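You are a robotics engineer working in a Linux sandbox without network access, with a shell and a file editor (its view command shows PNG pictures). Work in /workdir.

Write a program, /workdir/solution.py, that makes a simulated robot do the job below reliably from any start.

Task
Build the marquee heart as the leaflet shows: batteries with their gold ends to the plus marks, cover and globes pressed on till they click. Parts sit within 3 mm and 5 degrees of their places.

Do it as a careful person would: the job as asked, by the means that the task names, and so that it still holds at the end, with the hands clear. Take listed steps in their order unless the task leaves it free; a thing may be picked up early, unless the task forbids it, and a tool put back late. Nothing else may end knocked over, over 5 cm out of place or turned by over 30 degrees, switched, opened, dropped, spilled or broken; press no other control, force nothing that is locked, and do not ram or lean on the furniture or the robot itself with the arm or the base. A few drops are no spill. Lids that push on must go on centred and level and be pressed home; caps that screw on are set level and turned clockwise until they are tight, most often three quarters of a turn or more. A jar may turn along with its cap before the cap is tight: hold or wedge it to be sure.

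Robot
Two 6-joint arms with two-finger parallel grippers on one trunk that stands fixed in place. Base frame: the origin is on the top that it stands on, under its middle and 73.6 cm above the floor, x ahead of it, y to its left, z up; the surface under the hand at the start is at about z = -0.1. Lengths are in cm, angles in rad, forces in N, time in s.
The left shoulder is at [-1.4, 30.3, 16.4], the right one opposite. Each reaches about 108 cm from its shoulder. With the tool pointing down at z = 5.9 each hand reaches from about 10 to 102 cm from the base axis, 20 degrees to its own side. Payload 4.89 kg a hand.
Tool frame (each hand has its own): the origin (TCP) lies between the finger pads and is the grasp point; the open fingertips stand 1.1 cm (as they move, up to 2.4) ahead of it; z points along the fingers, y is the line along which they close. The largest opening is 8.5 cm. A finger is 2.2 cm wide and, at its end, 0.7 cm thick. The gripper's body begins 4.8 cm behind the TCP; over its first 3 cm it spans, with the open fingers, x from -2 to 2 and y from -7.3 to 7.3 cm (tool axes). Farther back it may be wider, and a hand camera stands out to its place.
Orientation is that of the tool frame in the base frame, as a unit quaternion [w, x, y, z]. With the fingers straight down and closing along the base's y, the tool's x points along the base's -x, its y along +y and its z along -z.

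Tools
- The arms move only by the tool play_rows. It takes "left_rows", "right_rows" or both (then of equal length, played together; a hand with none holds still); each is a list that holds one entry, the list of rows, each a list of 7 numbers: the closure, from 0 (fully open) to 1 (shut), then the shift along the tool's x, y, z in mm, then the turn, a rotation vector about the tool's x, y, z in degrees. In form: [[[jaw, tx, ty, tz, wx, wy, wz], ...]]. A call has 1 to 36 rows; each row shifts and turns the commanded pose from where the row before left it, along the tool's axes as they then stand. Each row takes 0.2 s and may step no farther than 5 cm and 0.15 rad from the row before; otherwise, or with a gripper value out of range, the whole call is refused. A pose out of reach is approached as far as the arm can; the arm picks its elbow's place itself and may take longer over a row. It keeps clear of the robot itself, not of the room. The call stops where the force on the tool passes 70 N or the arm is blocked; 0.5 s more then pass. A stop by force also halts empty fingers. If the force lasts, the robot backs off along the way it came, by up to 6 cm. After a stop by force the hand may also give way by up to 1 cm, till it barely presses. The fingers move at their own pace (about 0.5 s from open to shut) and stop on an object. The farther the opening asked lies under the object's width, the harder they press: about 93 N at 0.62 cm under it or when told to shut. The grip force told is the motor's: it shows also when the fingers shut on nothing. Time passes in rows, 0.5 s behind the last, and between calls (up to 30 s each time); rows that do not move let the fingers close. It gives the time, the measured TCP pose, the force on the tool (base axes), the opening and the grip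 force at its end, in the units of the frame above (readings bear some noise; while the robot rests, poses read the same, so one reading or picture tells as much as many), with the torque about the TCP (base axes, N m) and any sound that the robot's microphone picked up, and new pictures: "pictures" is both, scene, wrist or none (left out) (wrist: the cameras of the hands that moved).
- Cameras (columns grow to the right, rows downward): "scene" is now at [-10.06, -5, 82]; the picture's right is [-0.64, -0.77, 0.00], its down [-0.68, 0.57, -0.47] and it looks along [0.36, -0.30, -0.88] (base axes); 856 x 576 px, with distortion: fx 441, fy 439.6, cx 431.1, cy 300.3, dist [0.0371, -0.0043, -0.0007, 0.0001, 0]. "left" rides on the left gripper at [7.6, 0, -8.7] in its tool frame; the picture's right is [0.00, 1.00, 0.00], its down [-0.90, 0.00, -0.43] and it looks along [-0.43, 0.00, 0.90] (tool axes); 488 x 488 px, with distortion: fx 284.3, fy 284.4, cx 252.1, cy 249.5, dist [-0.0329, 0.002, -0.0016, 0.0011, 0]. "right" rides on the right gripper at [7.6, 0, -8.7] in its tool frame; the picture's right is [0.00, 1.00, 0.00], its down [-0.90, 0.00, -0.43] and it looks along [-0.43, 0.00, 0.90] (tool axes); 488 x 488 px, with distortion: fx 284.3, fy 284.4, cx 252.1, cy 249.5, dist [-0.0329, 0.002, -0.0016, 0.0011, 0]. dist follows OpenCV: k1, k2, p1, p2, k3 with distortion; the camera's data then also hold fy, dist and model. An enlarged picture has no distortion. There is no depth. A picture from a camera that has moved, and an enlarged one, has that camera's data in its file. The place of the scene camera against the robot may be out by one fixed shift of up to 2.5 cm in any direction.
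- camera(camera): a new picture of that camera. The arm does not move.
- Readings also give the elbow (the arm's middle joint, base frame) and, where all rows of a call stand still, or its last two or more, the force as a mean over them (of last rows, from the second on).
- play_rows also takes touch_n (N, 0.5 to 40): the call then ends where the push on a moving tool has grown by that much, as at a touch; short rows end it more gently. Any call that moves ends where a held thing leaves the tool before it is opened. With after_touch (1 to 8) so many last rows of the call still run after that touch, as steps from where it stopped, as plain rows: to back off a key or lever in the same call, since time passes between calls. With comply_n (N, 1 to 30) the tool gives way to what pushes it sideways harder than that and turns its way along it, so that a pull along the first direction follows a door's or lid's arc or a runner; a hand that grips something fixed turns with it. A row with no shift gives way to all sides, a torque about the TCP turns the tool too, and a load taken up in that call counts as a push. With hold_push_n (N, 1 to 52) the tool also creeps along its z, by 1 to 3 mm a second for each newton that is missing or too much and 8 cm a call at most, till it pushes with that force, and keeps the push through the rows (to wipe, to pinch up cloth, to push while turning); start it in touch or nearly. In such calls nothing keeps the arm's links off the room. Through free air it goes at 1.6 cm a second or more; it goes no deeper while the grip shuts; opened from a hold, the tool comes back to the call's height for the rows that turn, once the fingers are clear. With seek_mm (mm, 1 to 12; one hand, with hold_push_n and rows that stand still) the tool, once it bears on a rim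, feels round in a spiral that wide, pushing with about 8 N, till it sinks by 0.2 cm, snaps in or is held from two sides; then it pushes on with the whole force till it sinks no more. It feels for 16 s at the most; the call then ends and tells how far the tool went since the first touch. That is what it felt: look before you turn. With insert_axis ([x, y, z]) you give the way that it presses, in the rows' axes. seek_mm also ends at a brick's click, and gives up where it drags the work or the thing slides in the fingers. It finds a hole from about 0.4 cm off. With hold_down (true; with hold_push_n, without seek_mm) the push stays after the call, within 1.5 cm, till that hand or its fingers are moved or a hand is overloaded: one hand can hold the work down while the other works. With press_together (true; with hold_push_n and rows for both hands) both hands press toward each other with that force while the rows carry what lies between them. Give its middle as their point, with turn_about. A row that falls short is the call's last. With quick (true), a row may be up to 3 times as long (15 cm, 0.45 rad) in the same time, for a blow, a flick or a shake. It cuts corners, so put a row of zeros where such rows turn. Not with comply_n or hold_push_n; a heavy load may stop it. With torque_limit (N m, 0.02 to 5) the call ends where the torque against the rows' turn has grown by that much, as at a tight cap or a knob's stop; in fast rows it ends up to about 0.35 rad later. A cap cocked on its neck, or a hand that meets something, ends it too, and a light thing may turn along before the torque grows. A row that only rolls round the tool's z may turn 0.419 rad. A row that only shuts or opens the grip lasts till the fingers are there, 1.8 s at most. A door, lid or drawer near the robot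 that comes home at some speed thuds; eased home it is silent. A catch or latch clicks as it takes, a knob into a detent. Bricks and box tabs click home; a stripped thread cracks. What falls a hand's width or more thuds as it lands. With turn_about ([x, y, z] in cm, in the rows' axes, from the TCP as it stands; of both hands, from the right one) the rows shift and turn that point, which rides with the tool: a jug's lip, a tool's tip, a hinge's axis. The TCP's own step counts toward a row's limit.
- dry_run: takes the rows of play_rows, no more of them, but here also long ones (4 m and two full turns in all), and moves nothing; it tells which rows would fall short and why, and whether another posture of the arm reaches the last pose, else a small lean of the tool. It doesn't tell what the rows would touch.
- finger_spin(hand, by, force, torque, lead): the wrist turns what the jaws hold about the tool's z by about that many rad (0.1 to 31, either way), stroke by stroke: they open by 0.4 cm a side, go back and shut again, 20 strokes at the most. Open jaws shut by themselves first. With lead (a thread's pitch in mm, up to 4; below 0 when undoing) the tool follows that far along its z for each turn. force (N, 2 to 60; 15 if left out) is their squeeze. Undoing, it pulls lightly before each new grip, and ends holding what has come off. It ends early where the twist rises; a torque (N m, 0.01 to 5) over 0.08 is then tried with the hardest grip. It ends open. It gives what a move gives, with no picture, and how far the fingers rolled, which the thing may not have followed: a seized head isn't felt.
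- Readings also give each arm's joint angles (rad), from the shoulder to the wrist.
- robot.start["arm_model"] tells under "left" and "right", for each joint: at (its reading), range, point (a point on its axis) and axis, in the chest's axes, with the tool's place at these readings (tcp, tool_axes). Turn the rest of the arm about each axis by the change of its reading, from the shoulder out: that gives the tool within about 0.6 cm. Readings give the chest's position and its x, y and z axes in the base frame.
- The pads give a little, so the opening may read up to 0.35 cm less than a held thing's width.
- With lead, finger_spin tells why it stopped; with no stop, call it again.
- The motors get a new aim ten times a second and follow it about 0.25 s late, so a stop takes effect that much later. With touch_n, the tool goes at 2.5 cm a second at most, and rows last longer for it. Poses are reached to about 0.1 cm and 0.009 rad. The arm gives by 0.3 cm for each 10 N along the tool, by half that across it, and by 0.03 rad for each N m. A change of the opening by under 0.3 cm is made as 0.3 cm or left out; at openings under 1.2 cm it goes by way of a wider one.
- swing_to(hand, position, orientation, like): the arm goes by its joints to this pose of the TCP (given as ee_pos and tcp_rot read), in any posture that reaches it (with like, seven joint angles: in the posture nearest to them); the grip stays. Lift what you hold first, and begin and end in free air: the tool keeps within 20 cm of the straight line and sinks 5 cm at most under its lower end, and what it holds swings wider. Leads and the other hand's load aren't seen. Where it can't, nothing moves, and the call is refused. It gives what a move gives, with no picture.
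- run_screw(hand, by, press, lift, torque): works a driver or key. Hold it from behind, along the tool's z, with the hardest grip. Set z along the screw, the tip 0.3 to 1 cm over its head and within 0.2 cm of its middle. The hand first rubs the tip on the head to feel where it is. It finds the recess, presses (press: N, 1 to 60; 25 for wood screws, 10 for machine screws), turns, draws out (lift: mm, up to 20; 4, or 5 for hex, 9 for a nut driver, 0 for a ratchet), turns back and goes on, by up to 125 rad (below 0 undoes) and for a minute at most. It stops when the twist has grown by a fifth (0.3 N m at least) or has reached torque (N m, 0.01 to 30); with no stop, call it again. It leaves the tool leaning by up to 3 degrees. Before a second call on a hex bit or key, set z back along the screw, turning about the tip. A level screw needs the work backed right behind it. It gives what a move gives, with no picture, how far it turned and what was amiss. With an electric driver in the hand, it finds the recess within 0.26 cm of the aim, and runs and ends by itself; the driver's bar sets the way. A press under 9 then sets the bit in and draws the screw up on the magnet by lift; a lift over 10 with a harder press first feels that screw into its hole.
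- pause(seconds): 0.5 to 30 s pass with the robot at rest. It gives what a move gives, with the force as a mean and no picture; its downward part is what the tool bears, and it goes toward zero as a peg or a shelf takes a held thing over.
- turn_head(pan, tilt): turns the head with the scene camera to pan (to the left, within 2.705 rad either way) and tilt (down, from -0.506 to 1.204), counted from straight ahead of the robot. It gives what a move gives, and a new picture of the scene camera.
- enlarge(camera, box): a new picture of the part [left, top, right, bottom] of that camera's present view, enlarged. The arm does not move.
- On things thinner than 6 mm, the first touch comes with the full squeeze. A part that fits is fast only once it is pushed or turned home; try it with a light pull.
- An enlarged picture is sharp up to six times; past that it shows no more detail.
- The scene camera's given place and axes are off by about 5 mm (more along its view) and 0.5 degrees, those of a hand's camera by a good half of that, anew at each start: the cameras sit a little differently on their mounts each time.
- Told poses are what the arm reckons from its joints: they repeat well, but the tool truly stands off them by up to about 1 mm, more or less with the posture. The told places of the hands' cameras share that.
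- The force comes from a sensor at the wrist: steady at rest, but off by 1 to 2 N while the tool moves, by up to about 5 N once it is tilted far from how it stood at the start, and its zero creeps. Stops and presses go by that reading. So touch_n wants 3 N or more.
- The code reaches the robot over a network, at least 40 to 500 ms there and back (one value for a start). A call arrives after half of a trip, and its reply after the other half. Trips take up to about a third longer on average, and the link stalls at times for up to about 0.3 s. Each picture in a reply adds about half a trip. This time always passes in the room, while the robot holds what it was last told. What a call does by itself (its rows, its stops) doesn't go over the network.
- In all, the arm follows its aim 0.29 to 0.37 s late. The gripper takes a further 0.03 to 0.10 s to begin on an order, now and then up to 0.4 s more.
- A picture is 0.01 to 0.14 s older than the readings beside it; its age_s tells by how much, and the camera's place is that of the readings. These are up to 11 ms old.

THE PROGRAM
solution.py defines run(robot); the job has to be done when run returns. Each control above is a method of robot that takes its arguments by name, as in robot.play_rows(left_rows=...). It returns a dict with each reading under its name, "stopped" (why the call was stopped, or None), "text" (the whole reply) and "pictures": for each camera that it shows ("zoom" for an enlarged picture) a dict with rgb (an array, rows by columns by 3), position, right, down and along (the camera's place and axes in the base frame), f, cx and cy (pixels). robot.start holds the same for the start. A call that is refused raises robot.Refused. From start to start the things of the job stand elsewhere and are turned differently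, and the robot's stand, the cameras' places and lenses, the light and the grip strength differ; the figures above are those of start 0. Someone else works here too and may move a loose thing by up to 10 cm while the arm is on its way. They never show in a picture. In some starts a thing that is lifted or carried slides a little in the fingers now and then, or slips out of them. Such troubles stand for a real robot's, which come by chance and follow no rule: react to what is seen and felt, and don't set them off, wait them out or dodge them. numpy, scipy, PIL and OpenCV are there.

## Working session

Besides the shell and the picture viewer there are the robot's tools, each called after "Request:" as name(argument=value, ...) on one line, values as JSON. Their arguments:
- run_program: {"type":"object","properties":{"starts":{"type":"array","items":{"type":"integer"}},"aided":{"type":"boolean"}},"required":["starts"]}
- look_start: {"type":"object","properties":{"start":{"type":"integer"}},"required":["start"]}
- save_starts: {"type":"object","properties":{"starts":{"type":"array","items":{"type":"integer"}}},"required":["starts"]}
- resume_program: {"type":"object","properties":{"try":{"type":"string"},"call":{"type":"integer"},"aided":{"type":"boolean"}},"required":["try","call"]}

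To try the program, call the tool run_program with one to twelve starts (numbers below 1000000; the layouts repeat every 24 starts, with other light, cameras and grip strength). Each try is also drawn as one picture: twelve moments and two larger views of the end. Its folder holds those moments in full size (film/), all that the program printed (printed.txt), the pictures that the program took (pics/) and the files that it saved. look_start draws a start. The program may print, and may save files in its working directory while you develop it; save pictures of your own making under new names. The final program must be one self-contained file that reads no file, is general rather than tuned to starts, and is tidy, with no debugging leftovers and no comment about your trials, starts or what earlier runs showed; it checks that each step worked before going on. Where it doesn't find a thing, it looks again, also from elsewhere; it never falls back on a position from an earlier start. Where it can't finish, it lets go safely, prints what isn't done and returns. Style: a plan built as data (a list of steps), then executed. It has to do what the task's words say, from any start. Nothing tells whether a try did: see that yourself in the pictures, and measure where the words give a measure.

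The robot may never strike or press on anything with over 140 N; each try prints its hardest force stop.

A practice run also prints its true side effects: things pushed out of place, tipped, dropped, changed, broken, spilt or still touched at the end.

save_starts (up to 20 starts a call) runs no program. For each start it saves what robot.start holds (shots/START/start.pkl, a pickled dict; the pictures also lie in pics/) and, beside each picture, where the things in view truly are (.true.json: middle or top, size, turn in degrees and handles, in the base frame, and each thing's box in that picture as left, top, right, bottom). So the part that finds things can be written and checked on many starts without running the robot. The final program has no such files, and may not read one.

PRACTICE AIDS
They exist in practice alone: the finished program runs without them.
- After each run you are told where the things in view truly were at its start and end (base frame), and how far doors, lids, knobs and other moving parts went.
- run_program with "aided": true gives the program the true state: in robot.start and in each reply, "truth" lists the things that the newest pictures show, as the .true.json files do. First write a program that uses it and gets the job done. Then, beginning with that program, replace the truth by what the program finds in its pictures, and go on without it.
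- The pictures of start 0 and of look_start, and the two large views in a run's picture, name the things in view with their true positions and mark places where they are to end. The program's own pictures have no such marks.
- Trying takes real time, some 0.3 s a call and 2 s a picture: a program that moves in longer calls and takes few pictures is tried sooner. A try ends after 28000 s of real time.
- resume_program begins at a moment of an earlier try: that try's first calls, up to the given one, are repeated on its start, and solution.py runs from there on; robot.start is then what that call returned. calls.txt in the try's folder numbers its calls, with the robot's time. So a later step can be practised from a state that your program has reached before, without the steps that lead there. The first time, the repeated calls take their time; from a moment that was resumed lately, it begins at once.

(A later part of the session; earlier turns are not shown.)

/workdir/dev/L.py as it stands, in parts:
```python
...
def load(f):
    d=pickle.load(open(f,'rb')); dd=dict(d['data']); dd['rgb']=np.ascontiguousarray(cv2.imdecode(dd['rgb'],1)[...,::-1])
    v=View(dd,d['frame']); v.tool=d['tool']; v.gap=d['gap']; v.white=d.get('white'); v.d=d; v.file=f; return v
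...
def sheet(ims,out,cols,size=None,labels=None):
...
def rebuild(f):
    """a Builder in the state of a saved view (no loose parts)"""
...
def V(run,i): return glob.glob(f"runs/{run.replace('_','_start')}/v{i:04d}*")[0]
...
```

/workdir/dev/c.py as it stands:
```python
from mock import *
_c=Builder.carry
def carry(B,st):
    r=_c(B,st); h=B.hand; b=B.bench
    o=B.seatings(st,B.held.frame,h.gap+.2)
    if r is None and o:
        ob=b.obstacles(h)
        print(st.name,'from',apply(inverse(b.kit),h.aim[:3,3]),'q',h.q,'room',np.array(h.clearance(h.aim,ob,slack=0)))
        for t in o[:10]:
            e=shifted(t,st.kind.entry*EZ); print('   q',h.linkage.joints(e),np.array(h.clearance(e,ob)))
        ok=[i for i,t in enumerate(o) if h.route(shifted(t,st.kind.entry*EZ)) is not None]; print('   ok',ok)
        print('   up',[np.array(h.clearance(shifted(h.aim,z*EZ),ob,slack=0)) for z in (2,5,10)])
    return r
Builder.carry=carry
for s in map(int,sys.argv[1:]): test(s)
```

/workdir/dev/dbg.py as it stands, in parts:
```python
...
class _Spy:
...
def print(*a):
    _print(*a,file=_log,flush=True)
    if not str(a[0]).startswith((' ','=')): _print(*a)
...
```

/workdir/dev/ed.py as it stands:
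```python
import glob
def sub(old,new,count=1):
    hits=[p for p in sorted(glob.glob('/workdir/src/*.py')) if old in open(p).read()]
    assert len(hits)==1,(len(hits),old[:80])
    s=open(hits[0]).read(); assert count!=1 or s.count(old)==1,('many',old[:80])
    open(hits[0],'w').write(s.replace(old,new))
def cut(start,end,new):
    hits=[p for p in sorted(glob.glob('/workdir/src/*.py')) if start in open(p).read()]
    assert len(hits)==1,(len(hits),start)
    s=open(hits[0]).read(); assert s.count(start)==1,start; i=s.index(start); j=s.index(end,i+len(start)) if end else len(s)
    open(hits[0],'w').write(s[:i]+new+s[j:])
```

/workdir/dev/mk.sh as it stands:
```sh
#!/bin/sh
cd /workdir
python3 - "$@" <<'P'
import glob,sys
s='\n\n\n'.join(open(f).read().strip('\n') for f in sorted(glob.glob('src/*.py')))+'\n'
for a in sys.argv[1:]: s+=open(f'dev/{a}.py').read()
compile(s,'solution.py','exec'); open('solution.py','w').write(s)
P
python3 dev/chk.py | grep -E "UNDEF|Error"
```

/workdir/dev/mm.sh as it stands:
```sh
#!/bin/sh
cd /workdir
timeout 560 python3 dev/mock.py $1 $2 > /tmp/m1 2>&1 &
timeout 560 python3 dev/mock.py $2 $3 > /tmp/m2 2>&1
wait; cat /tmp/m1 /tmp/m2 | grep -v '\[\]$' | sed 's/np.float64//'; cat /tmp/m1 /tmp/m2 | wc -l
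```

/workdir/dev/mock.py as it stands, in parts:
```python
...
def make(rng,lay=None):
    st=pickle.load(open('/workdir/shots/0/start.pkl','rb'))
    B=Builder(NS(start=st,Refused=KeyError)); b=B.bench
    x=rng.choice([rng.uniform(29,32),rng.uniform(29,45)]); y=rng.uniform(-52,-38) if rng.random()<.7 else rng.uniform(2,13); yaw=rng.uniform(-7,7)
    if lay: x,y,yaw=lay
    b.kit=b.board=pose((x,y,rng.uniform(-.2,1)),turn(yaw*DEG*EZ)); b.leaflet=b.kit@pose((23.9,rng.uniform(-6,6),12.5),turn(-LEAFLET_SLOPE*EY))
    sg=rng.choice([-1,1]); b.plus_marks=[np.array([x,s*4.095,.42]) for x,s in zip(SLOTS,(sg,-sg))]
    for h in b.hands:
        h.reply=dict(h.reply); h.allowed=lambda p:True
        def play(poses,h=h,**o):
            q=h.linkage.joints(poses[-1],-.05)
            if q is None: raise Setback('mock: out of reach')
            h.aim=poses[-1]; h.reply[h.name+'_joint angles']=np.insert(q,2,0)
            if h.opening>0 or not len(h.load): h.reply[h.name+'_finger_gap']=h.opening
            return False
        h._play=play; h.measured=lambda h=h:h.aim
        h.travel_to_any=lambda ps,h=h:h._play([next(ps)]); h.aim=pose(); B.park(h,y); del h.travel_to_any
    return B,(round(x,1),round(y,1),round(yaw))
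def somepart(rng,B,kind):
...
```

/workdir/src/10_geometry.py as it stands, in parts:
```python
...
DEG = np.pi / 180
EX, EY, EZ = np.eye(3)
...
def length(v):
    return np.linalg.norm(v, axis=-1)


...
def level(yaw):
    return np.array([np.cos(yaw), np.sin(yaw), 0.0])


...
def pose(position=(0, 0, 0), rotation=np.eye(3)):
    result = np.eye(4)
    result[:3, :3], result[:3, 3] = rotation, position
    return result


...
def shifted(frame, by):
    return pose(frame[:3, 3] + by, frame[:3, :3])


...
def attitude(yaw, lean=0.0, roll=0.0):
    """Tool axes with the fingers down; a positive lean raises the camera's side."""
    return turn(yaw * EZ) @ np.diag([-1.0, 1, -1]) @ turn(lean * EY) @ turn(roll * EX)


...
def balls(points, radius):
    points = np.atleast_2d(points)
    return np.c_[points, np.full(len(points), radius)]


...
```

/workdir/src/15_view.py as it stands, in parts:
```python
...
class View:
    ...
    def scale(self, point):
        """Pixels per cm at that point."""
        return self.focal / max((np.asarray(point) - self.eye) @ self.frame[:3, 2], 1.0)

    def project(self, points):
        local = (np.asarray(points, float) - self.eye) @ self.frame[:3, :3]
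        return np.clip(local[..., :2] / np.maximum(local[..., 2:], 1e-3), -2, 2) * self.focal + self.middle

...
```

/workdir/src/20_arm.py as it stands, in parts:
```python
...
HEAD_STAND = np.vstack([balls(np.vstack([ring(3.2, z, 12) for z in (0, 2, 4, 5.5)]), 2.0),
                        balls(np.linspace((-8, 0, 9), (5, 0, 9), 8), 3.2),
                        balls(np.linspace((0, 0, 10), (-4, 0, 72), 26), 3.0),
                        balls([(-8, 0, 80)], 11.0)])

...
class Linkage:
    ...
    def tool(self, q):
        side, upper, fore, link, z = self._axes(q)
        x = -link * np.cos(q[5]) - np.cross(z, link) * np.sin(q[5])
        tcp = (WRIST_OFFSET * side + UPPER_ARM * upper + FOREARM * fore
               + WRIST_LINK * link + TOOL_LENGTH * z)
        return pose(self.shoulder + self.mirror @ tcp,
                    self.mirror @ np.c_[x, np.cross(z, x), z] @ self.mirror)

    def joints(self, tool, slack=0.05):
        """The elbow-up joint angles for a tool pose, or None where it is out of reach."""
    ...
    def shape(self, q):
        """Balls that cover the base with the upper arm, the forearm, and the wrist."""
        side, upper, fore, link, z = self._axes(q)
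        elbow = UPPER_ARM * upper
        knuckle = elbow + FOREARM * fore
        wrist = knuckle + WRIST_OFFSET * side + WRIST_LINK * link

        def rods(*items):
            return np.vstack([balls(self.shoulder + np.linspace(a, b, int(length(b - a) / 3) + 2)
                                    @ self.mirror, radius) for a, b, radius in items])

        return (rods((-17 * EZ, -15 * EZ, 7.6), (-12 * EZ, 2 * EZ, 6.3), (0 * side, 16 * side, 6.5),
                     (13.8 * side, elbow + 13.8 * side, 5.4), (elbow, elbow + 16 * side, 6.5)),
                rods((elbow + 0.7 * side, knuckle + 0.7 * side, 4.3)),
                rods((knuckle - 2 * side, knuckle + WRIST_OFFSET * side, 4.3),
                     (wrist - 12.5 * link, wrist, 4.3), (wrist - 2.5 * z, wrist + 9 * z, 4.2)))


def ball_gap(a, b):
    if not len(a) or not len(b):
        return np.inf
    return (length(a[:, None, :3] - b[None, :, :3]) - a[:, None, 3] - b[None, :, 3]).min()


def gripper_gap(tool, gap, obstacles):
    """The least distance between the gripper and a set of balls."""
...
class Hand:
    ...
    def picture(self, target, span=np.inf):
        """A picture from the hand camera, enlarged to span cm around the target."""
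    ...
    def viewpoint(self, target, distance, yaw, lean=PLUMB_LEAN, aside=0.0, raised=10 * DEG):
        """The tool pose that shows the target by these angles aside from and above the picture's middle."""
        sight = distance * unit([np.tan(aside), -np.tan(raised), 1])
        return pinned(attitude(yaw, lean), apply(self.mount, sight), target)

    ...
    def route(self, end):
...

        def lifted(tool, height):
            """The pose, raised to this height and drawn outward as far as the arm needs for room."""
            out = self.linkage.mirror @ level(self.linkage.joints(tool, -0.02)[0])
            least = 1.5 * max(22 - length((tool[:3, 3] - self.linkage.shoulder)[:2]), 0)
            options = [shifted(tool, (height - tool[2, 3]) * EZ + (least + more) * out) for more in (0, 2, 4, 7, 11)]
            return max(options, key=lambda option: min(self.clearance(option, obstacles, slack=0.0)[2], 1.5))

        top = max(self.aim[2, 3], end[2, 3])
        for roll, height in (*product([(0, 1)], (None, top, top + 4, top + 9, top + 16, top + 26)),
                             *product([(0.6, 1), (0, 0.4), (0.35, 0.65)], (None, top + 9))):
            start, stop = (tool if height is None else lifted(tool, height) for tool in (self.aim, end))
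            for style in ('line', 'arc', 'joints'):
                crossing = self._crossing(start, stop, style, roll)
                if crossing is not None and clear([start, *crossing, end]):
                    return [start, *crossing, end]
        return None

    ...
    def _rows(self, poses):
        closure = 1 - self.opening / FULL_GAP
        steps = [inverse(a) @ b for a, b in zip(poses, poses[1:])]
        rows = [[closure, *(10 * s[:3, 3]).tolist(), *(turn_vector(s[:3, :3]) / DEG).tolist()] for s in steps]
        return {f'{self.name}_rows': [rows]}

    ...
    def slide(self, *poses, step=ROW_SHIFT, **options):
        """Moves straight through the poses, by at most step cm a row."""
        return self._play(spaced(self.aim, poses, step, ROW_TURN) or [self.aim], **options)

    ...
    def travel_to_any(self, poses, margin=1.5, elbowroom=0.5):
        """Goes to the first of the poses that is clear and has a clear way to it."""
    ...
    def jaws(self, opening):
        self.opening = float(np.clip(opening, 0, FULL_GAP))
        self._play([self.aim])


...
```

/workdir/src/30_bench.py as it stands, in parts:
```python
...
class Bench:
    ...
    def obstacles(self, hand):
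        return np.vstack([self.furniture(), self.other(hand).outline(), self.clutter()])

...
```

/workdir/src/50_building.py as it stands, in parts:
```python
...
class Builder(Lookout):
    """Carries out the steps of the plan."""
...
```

View /workdir/runs/019_start37/film.png

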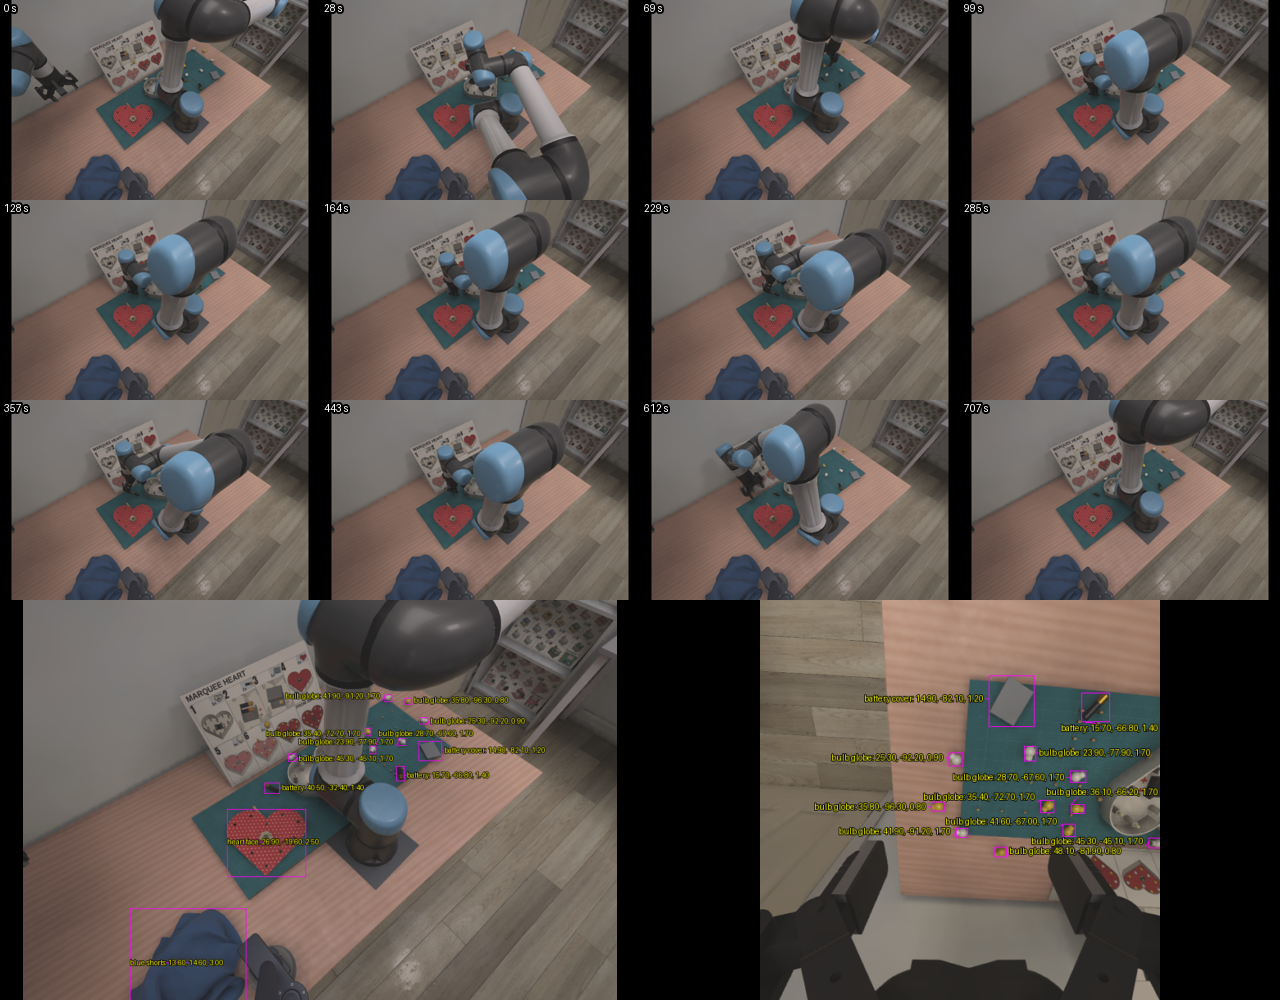

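```bash
cd /workdir && cat > dev/x_dry.py <<'P'

def run(robot):
    robot=_Spy(robot)
    B=Builder(robot); h=B.hand; l=B.bench.left
    h.travel_to_any([pose((40,-45,30),attitude(0))])
    h.slide(pose((31,-46,20),attitude(0)))
    for tgt,d,yaws,lean in (((-2,0,42),62,(180,170,190),-50),((-2,0,40),50,(215,225),-50),((-2,0,12),45,(215,200),-20)):
        tgt=np.array(tgt,float)
        for sg in (1,-1):
          if l.travel_to_any(l.viewpoint(tgt,d,y*DEG+(np.pi if sg<0 else 0),(lean if sg>0 else 51-lean)*DEG,raised=0) for y in yaws):
            l.picture(tgt); break
        else: print('no',tgt)
P
grep -n "def attitude" -A8 src/10_geometry.py; sh dev/mk.sh dbg x_dry
```

```text
107:def attitude(yaw, lean=0.0, roll=0.0):
108-    """Tool axes with the fingers down; a positive lean raises the camera's side."""
109-    return turn(yaw * EZ) @ np.diag([-1.0, 1, -1]) @ turn(lean * EY) @ turn(roll * EX)
110-
111-
112-def ring(radius, z=0.0, count=24):
113-    a = np.arange(count) * 2 * np.pi / count
114-    return np.c_[radius * np.cos(a), radius * np.sin(a), np.full(count, z)]
115-
```

Request:
run_program(starts=[37])

```text
start 37: the program ran to its end; ended at 15 s after 6 calls; force stops 0; side effects: none; picture: runs/021_start37/film.png
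truly, at the start (base frame, cm): heart face middle [26.9, -19.6, 2.5], turned -129.0 degrees; battery middle [15.6, -66.9, 1.5], turned 141.0 degrees; battery middle [27.4, -63.6, 1.5], turned -171.0 degrees; battery cover middle [14.9, -82.1, 1.2], turned -29.0 degrees; bulb globe middle [23.9, -78.1, 1.8], turned -4.0 degrees; bulb globe middle [41.4, -67.2, 1.8], turned 149.0 degrees; bulb globe middle [45.0, -45.1, 1.8], turned -85.0 degrees; bulb globe middle [48.1, -81.9, 0.8], turned 81.0 degrees; bulb globe middle [28.5, -67.7, 1.8], turned 109.0 degrees; bulb globe middle [35.2, -72.9, 1.8], turned -39.0 degrees; bulb globe middle [42.2, -91.2, 1.8], turned -96.0 degrees; bulb globe middle [35.8, -96.3, 0.8], turned 28.0 degrees; bulb globe middle [25.3, -92.2, 0.9], turned -131.0 degrees; bulb globe middle [36.3, -66.2, 1.8], turned 81.0 degrees; blue shorts middle [13.6, 14.6, 3.0], its own corners (two of the hem, then the upper outer ends) [[9.2, 16.3, 0.0], [9.5, 3.5, 0.0], [20.4, 2.3, 0.5], [23.7, 15.1, 0.1]], the middle of its top edge [15.6, 6.7, 0.0], 19% lying open
truly, at the end (base frame, cm): heart face middle [26.9, -19.6, 2.5], turned -129.0 degrees; battery middle [15.6, -66.9, 1.5], turned 141.0 degrees; battery middle [27.4, -63.6, 1.5], turned -171.0 degrees; bulb globe middle [41.4, -67.2, 1.8], turned 149.0 degrees; bulb globe middle [45.0, -45.1, 1.8], turned -85.0 degrees; bulb globe middle [28.5, -67.7, 1.8], turned 109.0 degrees; bulb globe middle [35.2, -72.9, 1.8], turned -39.0 degrees; bulb globe middle [36.3, -66.2, 1.8], turned 81.0 degrees; heart shell middle [30.6, -48.8, 3.1], turned -94.0 degrees; project board middle [30.3, -48.7, 0.9], turned -94.0 degrees; marquee heart leaflet middle [57.9, -45.6, 13.1], turned -95.0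 degrees; blue shorts middle [13.6, 14.6, 3.0], its own corners (two of the hem, then the upper outer ends) [[9.2, 16.3, 0.0], [9.5, 3.5, 0.0], [20.4, 2.3, 0.5], [23.7, 15.1, 0.1]], the middle of its top edge [15.6, 6.7, 0.0], 19% lying open
no [-2.  0. 42.]
```

```bash
cd /workdir && cat > dev/d.py <<'P'
from L import *
ims=[]
B,v=rebuild(V('019_37',74)); h=B.hand
sh=np.vstack(h.linkage.shape(h.linkage.joints(pose((31,-46,20),attitude(0)))))
for f in sorted(glob.glob('runs/021_start37/v*.pkl')):
    v=load(f); im=v.rgb.copy(); im2=im.copy()
    for bl,col in ((HEAD_STAND,(0,255,0)),(sh,(255,0,0))):
      for b_ in bl[::2]:
        p=v.project(b_[:3]); cv2.circle(im2,(int(p[0]),int(p[1])),int(b_[3]*v.scale(b_[:3])),col,1)
    ims+=[im,im2]; print(v.eye)
sheet(ims,'a',2,560)
P
python3 dev/d.py
```

```text
[37.61 27.75 52.62]
[24.22 18.43 43.61]
```

View /workdir/pics/a.png

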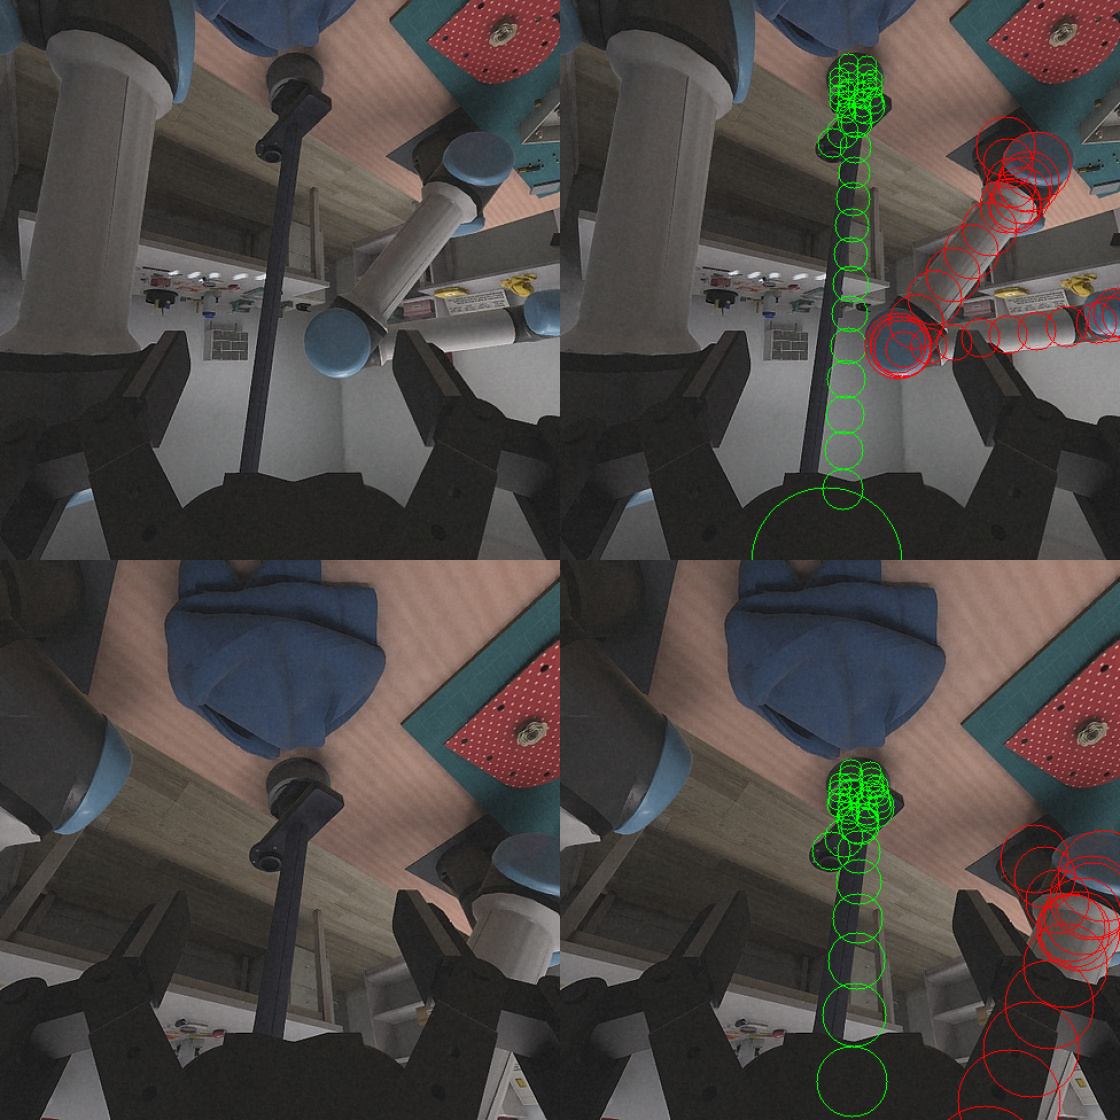

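```bash
cd /workdir && cat > dev/x_dry.py <<'P'

def run(robot):
    robot=_Spy(robot)
    B=Builder(robot); h=B.hand; l=B.bench.left
    h.travel_to_any([pose((40,-45,30),attitude(0))])
    l.travel_to_any([pose((45,35,35),attitude(0))])
    tgt=np.array((-4,0,36.))
    if h.travel_to_any(h.viewpoint(tgt,d,y*DEG+(np.pi if sg<0 else 0),(lean if sg>0 else 51-lean)*DEG,raised=0) for d in (50,42,58) for y in (130,140,120,150) for sg in (1,-1) for lean in (-45,-30)):
        h.picture(tgt)
P
sh dev/mk.sh dbg x_dry
```

```text
(no output)
```

Request:
run_program(starts=[3])

```text
start 3: the program ran to its end; ended at 9 s after 4 calls; force stops 0; side effects: none; picture: runs/022_start3/film.png
truly, at the start (base frame, cm): heart face middle [36.8, 45.3, 1.8], turned -8.0 degrees; battery middle [23.3, -28.2, 0.8], turned -142.0 degrees; battery middle [47.5, -8.3, 0.8], turned 91.0 degrees; battery cover middle [16.5, -16.1, 0.2], turned -54.0 degrees; bulb globe middle [34.2, -24.5, 1.1], turned -31.0 degrees; bulb globe middle [36.3, -7.8, 1.4], turned -89.0 degrees; bulb globe middle [32.3, -12.2, 1.1], turned 39.0 degrees; bulb globe middle [34.3, -29.1, 1.1], turned -28.0 degrees; bulb globe middle [32.3, -6.1, 1.1], turned -10.0 degrees; bulb globe middle [42.1, -33.6, 0.3], turned -40.0 degrees; bulb globe middle [42.7, -16.7, 1.1], turned 24.0 degrees; bulb globe middle [38.9, -26.9, 1.1], turned -94.0 degrees; bulb globe middle [47.3, -21.9, 1.1], turned 4.0 degrees; bulb globe middle [41.6, -6.6, 1.1], turned -26.0 degrees; marquee heart leaflet middle [60.8, 10.1, 12.4], turned -89.0 degrees; heart shell middle [34.3, 9.7, 2.5], turned -89.0 degrees
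truly, at the end (base frame, cm): heart face middle [36.8, 45.3, 1.8], turned -8.0 degrees; battery middle [23.3, -28.2, 0.8], turned -142.0 degrees; battery middle [47.5, -8.3, 0.8], turned 91.0 degrees; battery cover middle [16.5, -16.1, 0.2], turned -54.0 degrees; bulb globe middle [34.2, -24.5, 1.1], turned -31.0 degrees; bulb globe middle [36.3, -7.8, 1.4], turned -89.0 degrees; bulb globe middle [32.3, -12.2, 1.1], turned 39.0 degrees; bulb globe middle [34.3, -29.1, 1.1], turned -28.0 degrees; bulb globe middle [32.3, -6.1, 1.1], turned -10.0 degrees; bulb globe middle [42.1, -33.6, 0.3], turned -40.0 degrees; bulb globe middle [42.7, -16.7, 1.1], turned 24.0 degrees; bulb globe middle [38.9, -26.9, 1.1], turned -94.0 degrees; bulb globe middle [47.3, -21.9, 1.1], turned 4.0 degrees; bulb globe middle [41.6, -6.6, 1.1], turned -26.0 degrees; marquee heart leaflet middle [60.8, 10.1, 12.4], turned -89.0 degrees; heart shell middle [34.3, 9.7, 2.5], turned -89.0 degrees
```

```bash
cd /workdir && cat > dev/d.py <<'P'
from L import *
ims=[]
for f in sorted(glob.glob('runs/021_start37/v*.pkl'))[:1]+sorted(glob.glob('runs/022_start3/v*.pkl')):
    v=load(f); im2=v.rgb.copy()
    for b_ in balls(np.linspace((0,0,9),(-14.5,0,72),14),1.6):
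        p=v.project(b_[:3]); cv2.circle(im2,(int(p[0]),int(p[1])),int(b_[3]*v.scale(b_[:3])),(0,255,0),1)
    ims+=[im2]; print(v.eye)
sheet(ims,'a',2,488)
for n in (0,3,13,6,16,18): 
    st=pickle.load(open(f'shots/{n}/start.pkl','rb')); print(n,st['pictures']['scene']['position'],st['head pan, tilt'])
P
python3 dev/d.py
```

```text
[37.61 27.75 52.62]
[ 26.3  -36.13  52.57]
0 [-10.06  -5.    82.  ] [-0.7, 1.084]
3 [-8.88  1.45 81.6 ] [0.201, 1.136]
13 [-10.09  -4.81  81.88] [-0.682, 1.1]
6 [-8.69  1.27 81.72] [0.171, 1.121]
16 [-8.2   0.97 82.08] [0.124, 1.072]
18 [-8.92  0.38 81.48] [0.052, 1.154]
```

View /workdir/pics/a.png

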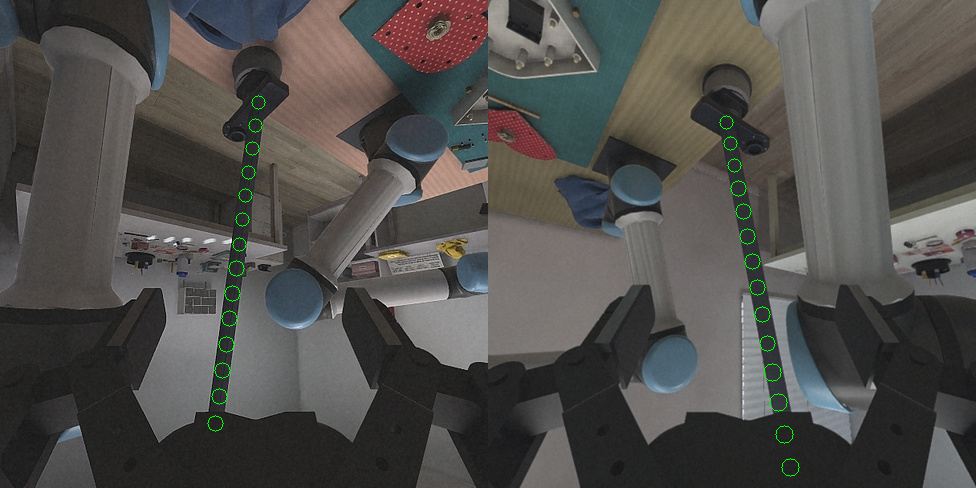

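```bash
cd /workdir && cat > dev/t.py <<'P'
from ed import *
sub('''balls(np.linspace((0, 0, 10), (-4, 0, 72), 26), 3.0),
                        balls([(-8, 0, 80)], 11.0)])''','''balls(np.linspace((0, 0, 9), (-14.5, 0, 72), 30), 1.6),
                        balls([(-12, 0, 80)], 11.0)])''')
sub("(elbow, elbow + 16 * side, 6.5)","(elbow, elbow + 14.5 * side, 6.5)")
cut("        def lifted(tool, height):","            for style in",'''        def lifted(tool, height, away):
            """The pose, raised to this height and drawn away from the arm's own base."""
            out = self.linkage.mirror @ level(self.linkage.joints(tool, -0.02)[0])
            radius = length((tool[:3, 3] - self.linkage.shoulder)[:2])
            return shifted(tool, (height - tool[2, 3]) * EZ + 1.5 * max(away - radius, 0) * out)

        top = max(self.aim[2, 3], end[2, 3])
        for roll, away, rise in (*product([(0, 1)], [22], (None, 0, 4, 9, 16, 26)),
                                 *product([(0.6, 1), (0, 0.4), (0.35, 0.65)], [22], (None, 9)),
                                 *product([(0, 1)], (27, 32), (2, 5, 11))):
            start, stop = (tool if rise is None else lifted(tool, top + rise, away) for tool in (self.aim, end))
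''')
P
python3 dev/t.py; sed -i 's/(round(x,1)/(round(float(x),1)/' dev/mock.py; sh dev/mm.sh 0 20 40
```

```text
0 (30.9, -40.6, 6) right 23s ['white globe 1: carry 16 c0.0']
1 (30.5, 5.4, -1) right 22s ['the face: carry 1 c0.6']
2 (29.8, -43.6, 3) right 23s ['white globe 1: carry 15 c0.0']
8 (30.0, 11.6, -2) left 62s ['the cover: carry 0 c4.2', 'yellow globe 2: the left hand has no room to grip the yellow globe [-13. -27.]', 'yellow globe 3: the left hand has no room to grip the yellow globe [-12. -37.]', 'yellow globe 4: carry 23 c0.3']
9 (31.6, 9.9, 6) right 17s ['battery 1: carry 0 c3.7', 'the face: the right hand has no room to grip the face [-5. 27.]']
13 (31.6, -50.9, 6) right 18s ['yellow globe 1: carry 6 c0.0']
14 (31.5, 9.1, 1) left 42s ['white globe 5: the left hand has no room to grip the white globe [-10. -40.]', 'yellow globe 4: carry 23 c0.3']
15 (31.1, -44.0, -5) right 20s ['battery 1: carry 0 c1.0']
16 (35.9, -43.3, -7) right 22s ['battery 1: carry 0 c2.2']
17 (31.5, -49.0, -2) right 26s ['white globe 2: carry 18 c0.0']
24 (35.5, -44.1, 1) right 15s ['yellow globe 1: carry 18 c0.0']
26 (30.5, 10.9, 1) left 35s ['the cover: carry 0 c2.2', 'white globe 3: carry 23 c0.3']
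31 (30.1, -42.5, -6) right 23s ['battery 1: carry 0 c1.2']
32 (29.5, -42.4, 7) right 23s ['battery 1: carry 0 c1.2', 'yellow globe 1: carry 1 c0.3']
34 (29.0, -45.2, 4) right 23s ['white globe 1: carry 16 c0.0']
37 (31.1, 5.5, -1) right 22s ['the face: carry 1 c0.6']
40
```

```bash
cd /workdir && sed -i 's/o\[:10\]/o[:2]/' dev/c.py && (python3 dev/c.py 0 13 > /tmp/c1 &); python3 dev/c.py 17 24 32; sleep 2; cat /tmp/c1
```

```text
white globe 2 from [  9.86 -34.54   7.09] q [-1.13  0.3   1.97  2.28  1.57  0.18] room [ 3.63  3.75 10.19]
   q [-0.79 -0.77  2.69  1.92  1.57 -2.86] [0.83 1.77 0.2 ]
   q [-0.79 -0.77  2.69  1.92  1.57  2.9 ] [0.83 1.77 0.2 ]
   ok [0, 1, 2, 3, 4, 5, 6, 7, 8, 9, 10, 11, 12, 13, 14, 15, 16, 17]
   up [array([ 5.45,  5.75, 10.19]), array([ 8.31,  8.75, 10.19]), array([13.21, 13.75, 10.19])]
17 (31.5, -49.0, -2) right 30s ['white globe 2: carry 18 c0.0']
yellow globe 1 from [  8.46 -35.68   7.09] q [-1.02  0.29  1.98  2.26  1.57  0.55] room [ 3.77  3.75 11.01]
   q [-0.77 -0.79  2.68  1.89  1.57  1.54] [ 0.83  1.77 -0.54]
   q [-0.77 -0.79  2.68  1.89  1.57  1.02] [ 0.83  1.77 -0.54]
   ok [0, 1, 2, 3, 4, 5, 6, 7, 8, 9, 10, 11, 12, 13, 14, 15, 16, 17]
   up [array([ 5.55,  5.75, 11.01]), array([ 8.39,  8.75, 11.01]), array([13.26, 13.75, 11.01])]
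24 (35.5, -44.1, 1) right 20s ['yellow globe 1: carry 18 c0.0']
yellow globe 1 from [ -5.86 -15.62   7.32] q [-1.34 -0.33  2.51  1.87  1.5   0.22] room [3.52 3.75 5.44]
   q [-0.55 -0.73  2.64  1.72  1.82 -0.92] [0.83 1.77 0.29]
   ok [0]
   up [array([5.31, 5.75, 5.94]), array([7.75, 8.75, 7.16]), array([11.58, 13.75, 10.13])]
32 (29.5, -42.4, 7) right 26s ['battery 1: carry 0 c1.2', 'yellow globe 1: carry 1 c0.3']
white globe 1 from [ -6.34 -27.17   7.09] q [-1.3  -0.19  2.5   2.31  1.57  0.28] room [5.78 3.75 8.96]
   q [-0.81 -0.79  2.69  1.9   1.57  1.46] [ 0.83  1.77 -0.44]
   q [-0.81 -0.79  2.69  1.9   1.57 -1.69] [ 0.83  1.77 -0.44]
   ok [0, 1, 2, 3, 4, 5, 6, 7, 8, 9, 10, 11, 12, 13, 14, 15]
   up [array([ 7.16,  5.75, 10.01]), array([ 9.53,  8.75, 10.36]), array([13.98, 13.75, 10.36])]
0 (30.9, -40.6, 6) right 25s ['white globe 1: carry 16 c0.0']
yellow globe 1 from [ 11.25 -27.01   7.09] q [-0.97  0.27  2.01  2.28  1.57  0.6 ] room [4.02 3.75 8.1 ]
   q [-1.23 -0.89  2.7   1.82  1.57  2.42] [ 0.83  1.77 -0.03]
   q [-1.23 -0.89  2.7   1.82  1.57  2.68] [ 0.83  1.77 -0.03]
   ok [0, 1, 2, 3, 4, 5]
   up [array([5.02, 5.75, 9.09]), array([ 6.54,  8.75, 10.57]), array([ 9.03, 13.75, 11.07])]
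13 (31.6, -50.9, 6) right 20s ['yellow globe 1: carry 6 c0.0']
```

```bash
cd /workdir && cat > dev/x_dry.py <<'P'

import pickle
def run(robot):
    B=Builder(robot); h=B.hand; out=[]
    h.travel_to_any([pose((40,-45,30),attitude(0))])
    h.slide(pose((40,-45,24),attitude(0))); h.jaws(2.0)
    for x,y in ((28,-43),(29,-43),(30,-43),(31,-43),(29,-50),(26,-43)):
        for yaw in (90,-90):
          for lean in (0,18,-18):
            ps=[pose((36,y,14),attitude(yaw*DEG,lean*DEG))]+[pose((x,y,z),attitude(yaw*DEG,lean*DEG)) for z in np.arange(9,-2,-.33)]
            r=robot.dry_run(**h._rows([h.aim,*ps]))
            out.append(((x,y,yaw,lean),ps,r['text']))
    pickle.dump(out,open('dry.pkl','wb'))
P
sh dev/mk.sh x_dry; cat > dev/d.py <<'P'
from L import *
import re
B,v=rebuild(V('019_37',74)); b=B.bench; h=B.hand; ob=b.obstacles(h)
D=pickle.load(open('runs/023_start43/dry.pkl','rb'))
for tag,ps,t in D:
    m=re.search(r'\(row (\d+): ([^;]*)',t)
    def parts(tool):
        q=h.linkage.joints(tool,-.1)
        if q is None: return None
        root,forearm,wrist=h.linkage.shape(q)
        return np.array([ball_gap(wrist,root)-2.5,gripper_gap(tool,2,root)-1.8,q[2]])
    if not m: print(tag,'ok',parts(ps[-1])); continue
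    k=int(m.group(1))-1
    print(tag,'z %.1f'%ps[k-1][2,3],parts(ps[k-1]),m.group(2)[:40])
P
```

```text
(no output)
```

Request:
run_program(starts=[43])

```text
start 43: the program ran to its end; ended at 11 s after 39 calls; force stops 0; side effects: none; picture: runs/023_start43/film.png
truly, at the start (base frame, cm): heart face middle [31.2, -15.0, 2.3], turned 14.0 degrees; battery middle [20.4, -84.1, 1.0], turned -23.0 degrees; battery middle [21.4, -62.0, 1.0], turned -96.0 degrees; battery cover middle [16.3, -70.5, 0.8], turned 98.0 degrees; bulb globe middle [31.0, -87.0, 0.4], turned 160.0 degrees; bulb globe middle [42.7, -52.7, 1.3], turned -172.0 degrees; bulb globe middle [35.3, -65.7, 1.3], turned -51.0 degrees; bulb globe middle [27.9, -73.9, 1.3], turned -16.0 degrees; bulb globe middle [26.5, -59.0, 1.3], turned -4.0 degrees; bulb globe middle [46.1, -67.8, 0.4], turned -34.0 degrees; bulb globe middle [22.0, -77.9, 1.3], turned -74.0 degrees; bulb globe middle [36.2, -85.8, 1.3], turned -28.0 degrees; bulb globe middle [32.3, -57.7, 1.3], turned 54.0 degrees
truly, at the end (base frame, cm): heart face middle [31.2, -15.0, 2.3], turned 14.0 degrees; battery middle [21.4, -62.0, 1.0], turned -96.0 degrees; bulb globe middle [31.0, -87.0, 0.4], turned 160.0 degrees; bulb globe middle [42.7, -52.7, 1.3], turned -172.0 degrees; bulb globe middle [35.3, -65.7, 1.3], turned -51.0 degrees; bulb globe middle [26.5, -59.0, 1.3], turned -4.0 degrees; bulb globe middle [43.9, -76.0, 0.4], turned -5.0 degrees; bulb globe middle [46.1, -67.8, 0.4], turned -34.0 degrees; bulb globe middle [36.2, -85.8, 1.3], turned -28.0 degrees; bulb globe middle [32.3, -57.7, 1.3], turned 54.0 degrees; marquee heart leaflet middle [56.6, -46.3, 12.6], turned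 -96.0 degrees; heart shell middle [30.3, -43.3, 2.7], turned -96.0 degrees; project board middle [30.0, -43.3, 0.4], turned -96.0 degrees
```

```bash
cd /workdir && python3 dev/d.py; sed -n 4,22p runs/019_start43/log.txt
```

```text
(28, -43, 90, 0) z 5.7 [0.11 2.9  2.77] the arm would meet the robot's body
(28, -43, 90, 18) z 7.0 [-0.28  5.    2.77] the arm would meet the robot's body
(28, -43, 90, -18) z 2.4 [-0.04  2.46  2.78] the arm would meet the robot's body
(28, -43, -90, 0) z 5.7 [0.11 2.26 2.77] the arm would meet the robot's body
(28, -43, -90, 18) z 2.4 [-0.04 -0.18  2.78] the arm would meet the robot's body
(28, -43, -90, -18) z 7.0 [-0.28  5.    2.77] the arm would meet the robot's body
(29, -43, 90, 0) z 4.7 [-0.18  4.15  2.77] the arm would meet the robot's body
(29, -43, 90, 18) z 6.0 [-0.43  6.16  2.78] the arm would meet the robot's body
(29, -43, 90, -18) z 1.1 [-0.44  4.05  2.78] the arm would meet the robot's body
(29, -43, -90, 0) z 4.7 [-0.18  3.73  2.77] the arm would meet the robot's body
(29, -43, -90, 18) z 1.1 [-0.44  1.47  2.78] the arm would meet the robot's body
(29, -43, -90, -18) z 6.0 [-0.43  6.16  2.78] the arm would meet the robot's body
(30, -43, 90, 0) z 3.7 [-0.33  5.45  2.78] the arm would meet the robot's body
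(30, -43, 90, 18) z 4.7 [-0.66  7.43  2.78] the arm would meet the robot's body
(30, -43, 90, -18) z 0.1 [-0.43  5.53  2.78] the arm would meet the robot's body
(30, -43, -90, 0) z 3.7 [-0.33  5.16  2.78] the arm would meet the robot's body
(30, -43, -90, 18) z 0.1 [-0.43  3.04  2.78] the arm would meet the robot's body
(30, -43, -90, -18) z 4.7 [-0.66  7.43  2.78] the arm would meet the robot's body
(31, -43, 90, 0) z 2.4 [-0.59  6.86  2.78] the arm would meet the robot's body
(31, -43, 90, 18) z 3.1 [-0.88  8.85  2.78] the arm would meet the robot's body
(31, -43, 90, -18) z -1.2 [-0.47  6.96  2.78] the arm would meet the robot's body
(31, -43, -90, 0) z 2.4 [-0.59  6.62  2.78] the arm would meet the robot's body
(31, -43, -90, 18) z -1.2 [-0.47  4.64  2.78] the arm would meet the robot's body
(31, -43, -90, -18) z 3.1 [-0.88  8.85  2.78] the arm would meet the robot's body
(29, -50, 90, 0) z 3.4 [-0.36  6.5   2.78] the arm would meet the robot's body
(29, -50, 90, 18) z 7.7 [-0.43  6.67  2.78] the arm would meet the robot's body
(29, -50, 90, -18) ok [0.72 7.86 2.74]
(29, -50, -90, 0) z 3.4 [-0.36  3.35  2.78] the arm would meet the robot's body
(29, -50, -90, 18) ok [0.72 4.2  2.74]
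(29, -50, -90, -18) z 7.7 [-0.43  5.61  2.78] the arm would meet the robot's body
(26, -43, 90, 0) z 7.0 [0.56 0.54 2.77] the arm would meet the robot's body
(26, -43, 90, 18) z 8.7 [0.06 2.81 2.77] the arm would meet the robot's body
(26, -43, 90, -18) z 14.0 [11.84  9.62  2.41] the arm would meet the robot's body
(26, -43, -90, 0) z 7.0 [ 0.56 -0.85  2.77] the arm would meet the robot's body
(26, -43, -90, 18) z 14.0 [11.84  9.62  2.41] the arm would meet the robot's body
(26, -43, -90, -18) z 8.7 [0.06 2.81 2.77] the arm would meet the robot's body
== battery 1 call 39 t 61 cpu 8
  42 study battery 0.80 at [ -6.04 -41.67   0.73] moved [ 0.19 -0.11 -0.06] 0.7deg tilt 90
  42 study battery 0.89 at [ -6.03 -41.67   0.72] moved [ 0.01  0.   -0.01] 0.2deg tilt 89
  46 grip right yaw -23 lean 17 roll 0 w 1.43 open 2.63 cost 0.31
  47 pick battery 0.93 at [ -5.86 -41.7    0.33] moved [ 0.17 -0.03 -0.39] 2.1deg tilt 87
  52 check_grip battery 0.91 at [-0.15 -0.03  2.2 ] moved [ 0.05 -0.03  0.  ] 3.1deg tilt 90
  52 SET DOWN
  62 study battery 0.91 at [ 7.93 17.08  0.68] moved [ 0.07 -0.02 -0.  ] 0.7deg tilt 90
  66 grip right yaw 23 lean 18 roll 0 w 1.43 open 2.63 cost 0.31
  67 pick battery 0.84 at [ 7.95 17.1   0.55] moved [ 0.01  0.03 -0.13] 0.8deg tilt 90
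  72 check_grip battery 0.90 at [-0.29 -0.01  2.33] moved [-0.07 -0.01  0.11] 7.0deg tilt 82
  75 check_grip battery 0.79 at [-0.27  0.01  2.34] moved [0.02 0.01 0.01] 0.1deg tilt 90
  76 insert yaw -96 lean 26 roll 0 gap 1.44
    touch True [0.   0.   0.45]
END calls 78 t 119 cpu 13
```

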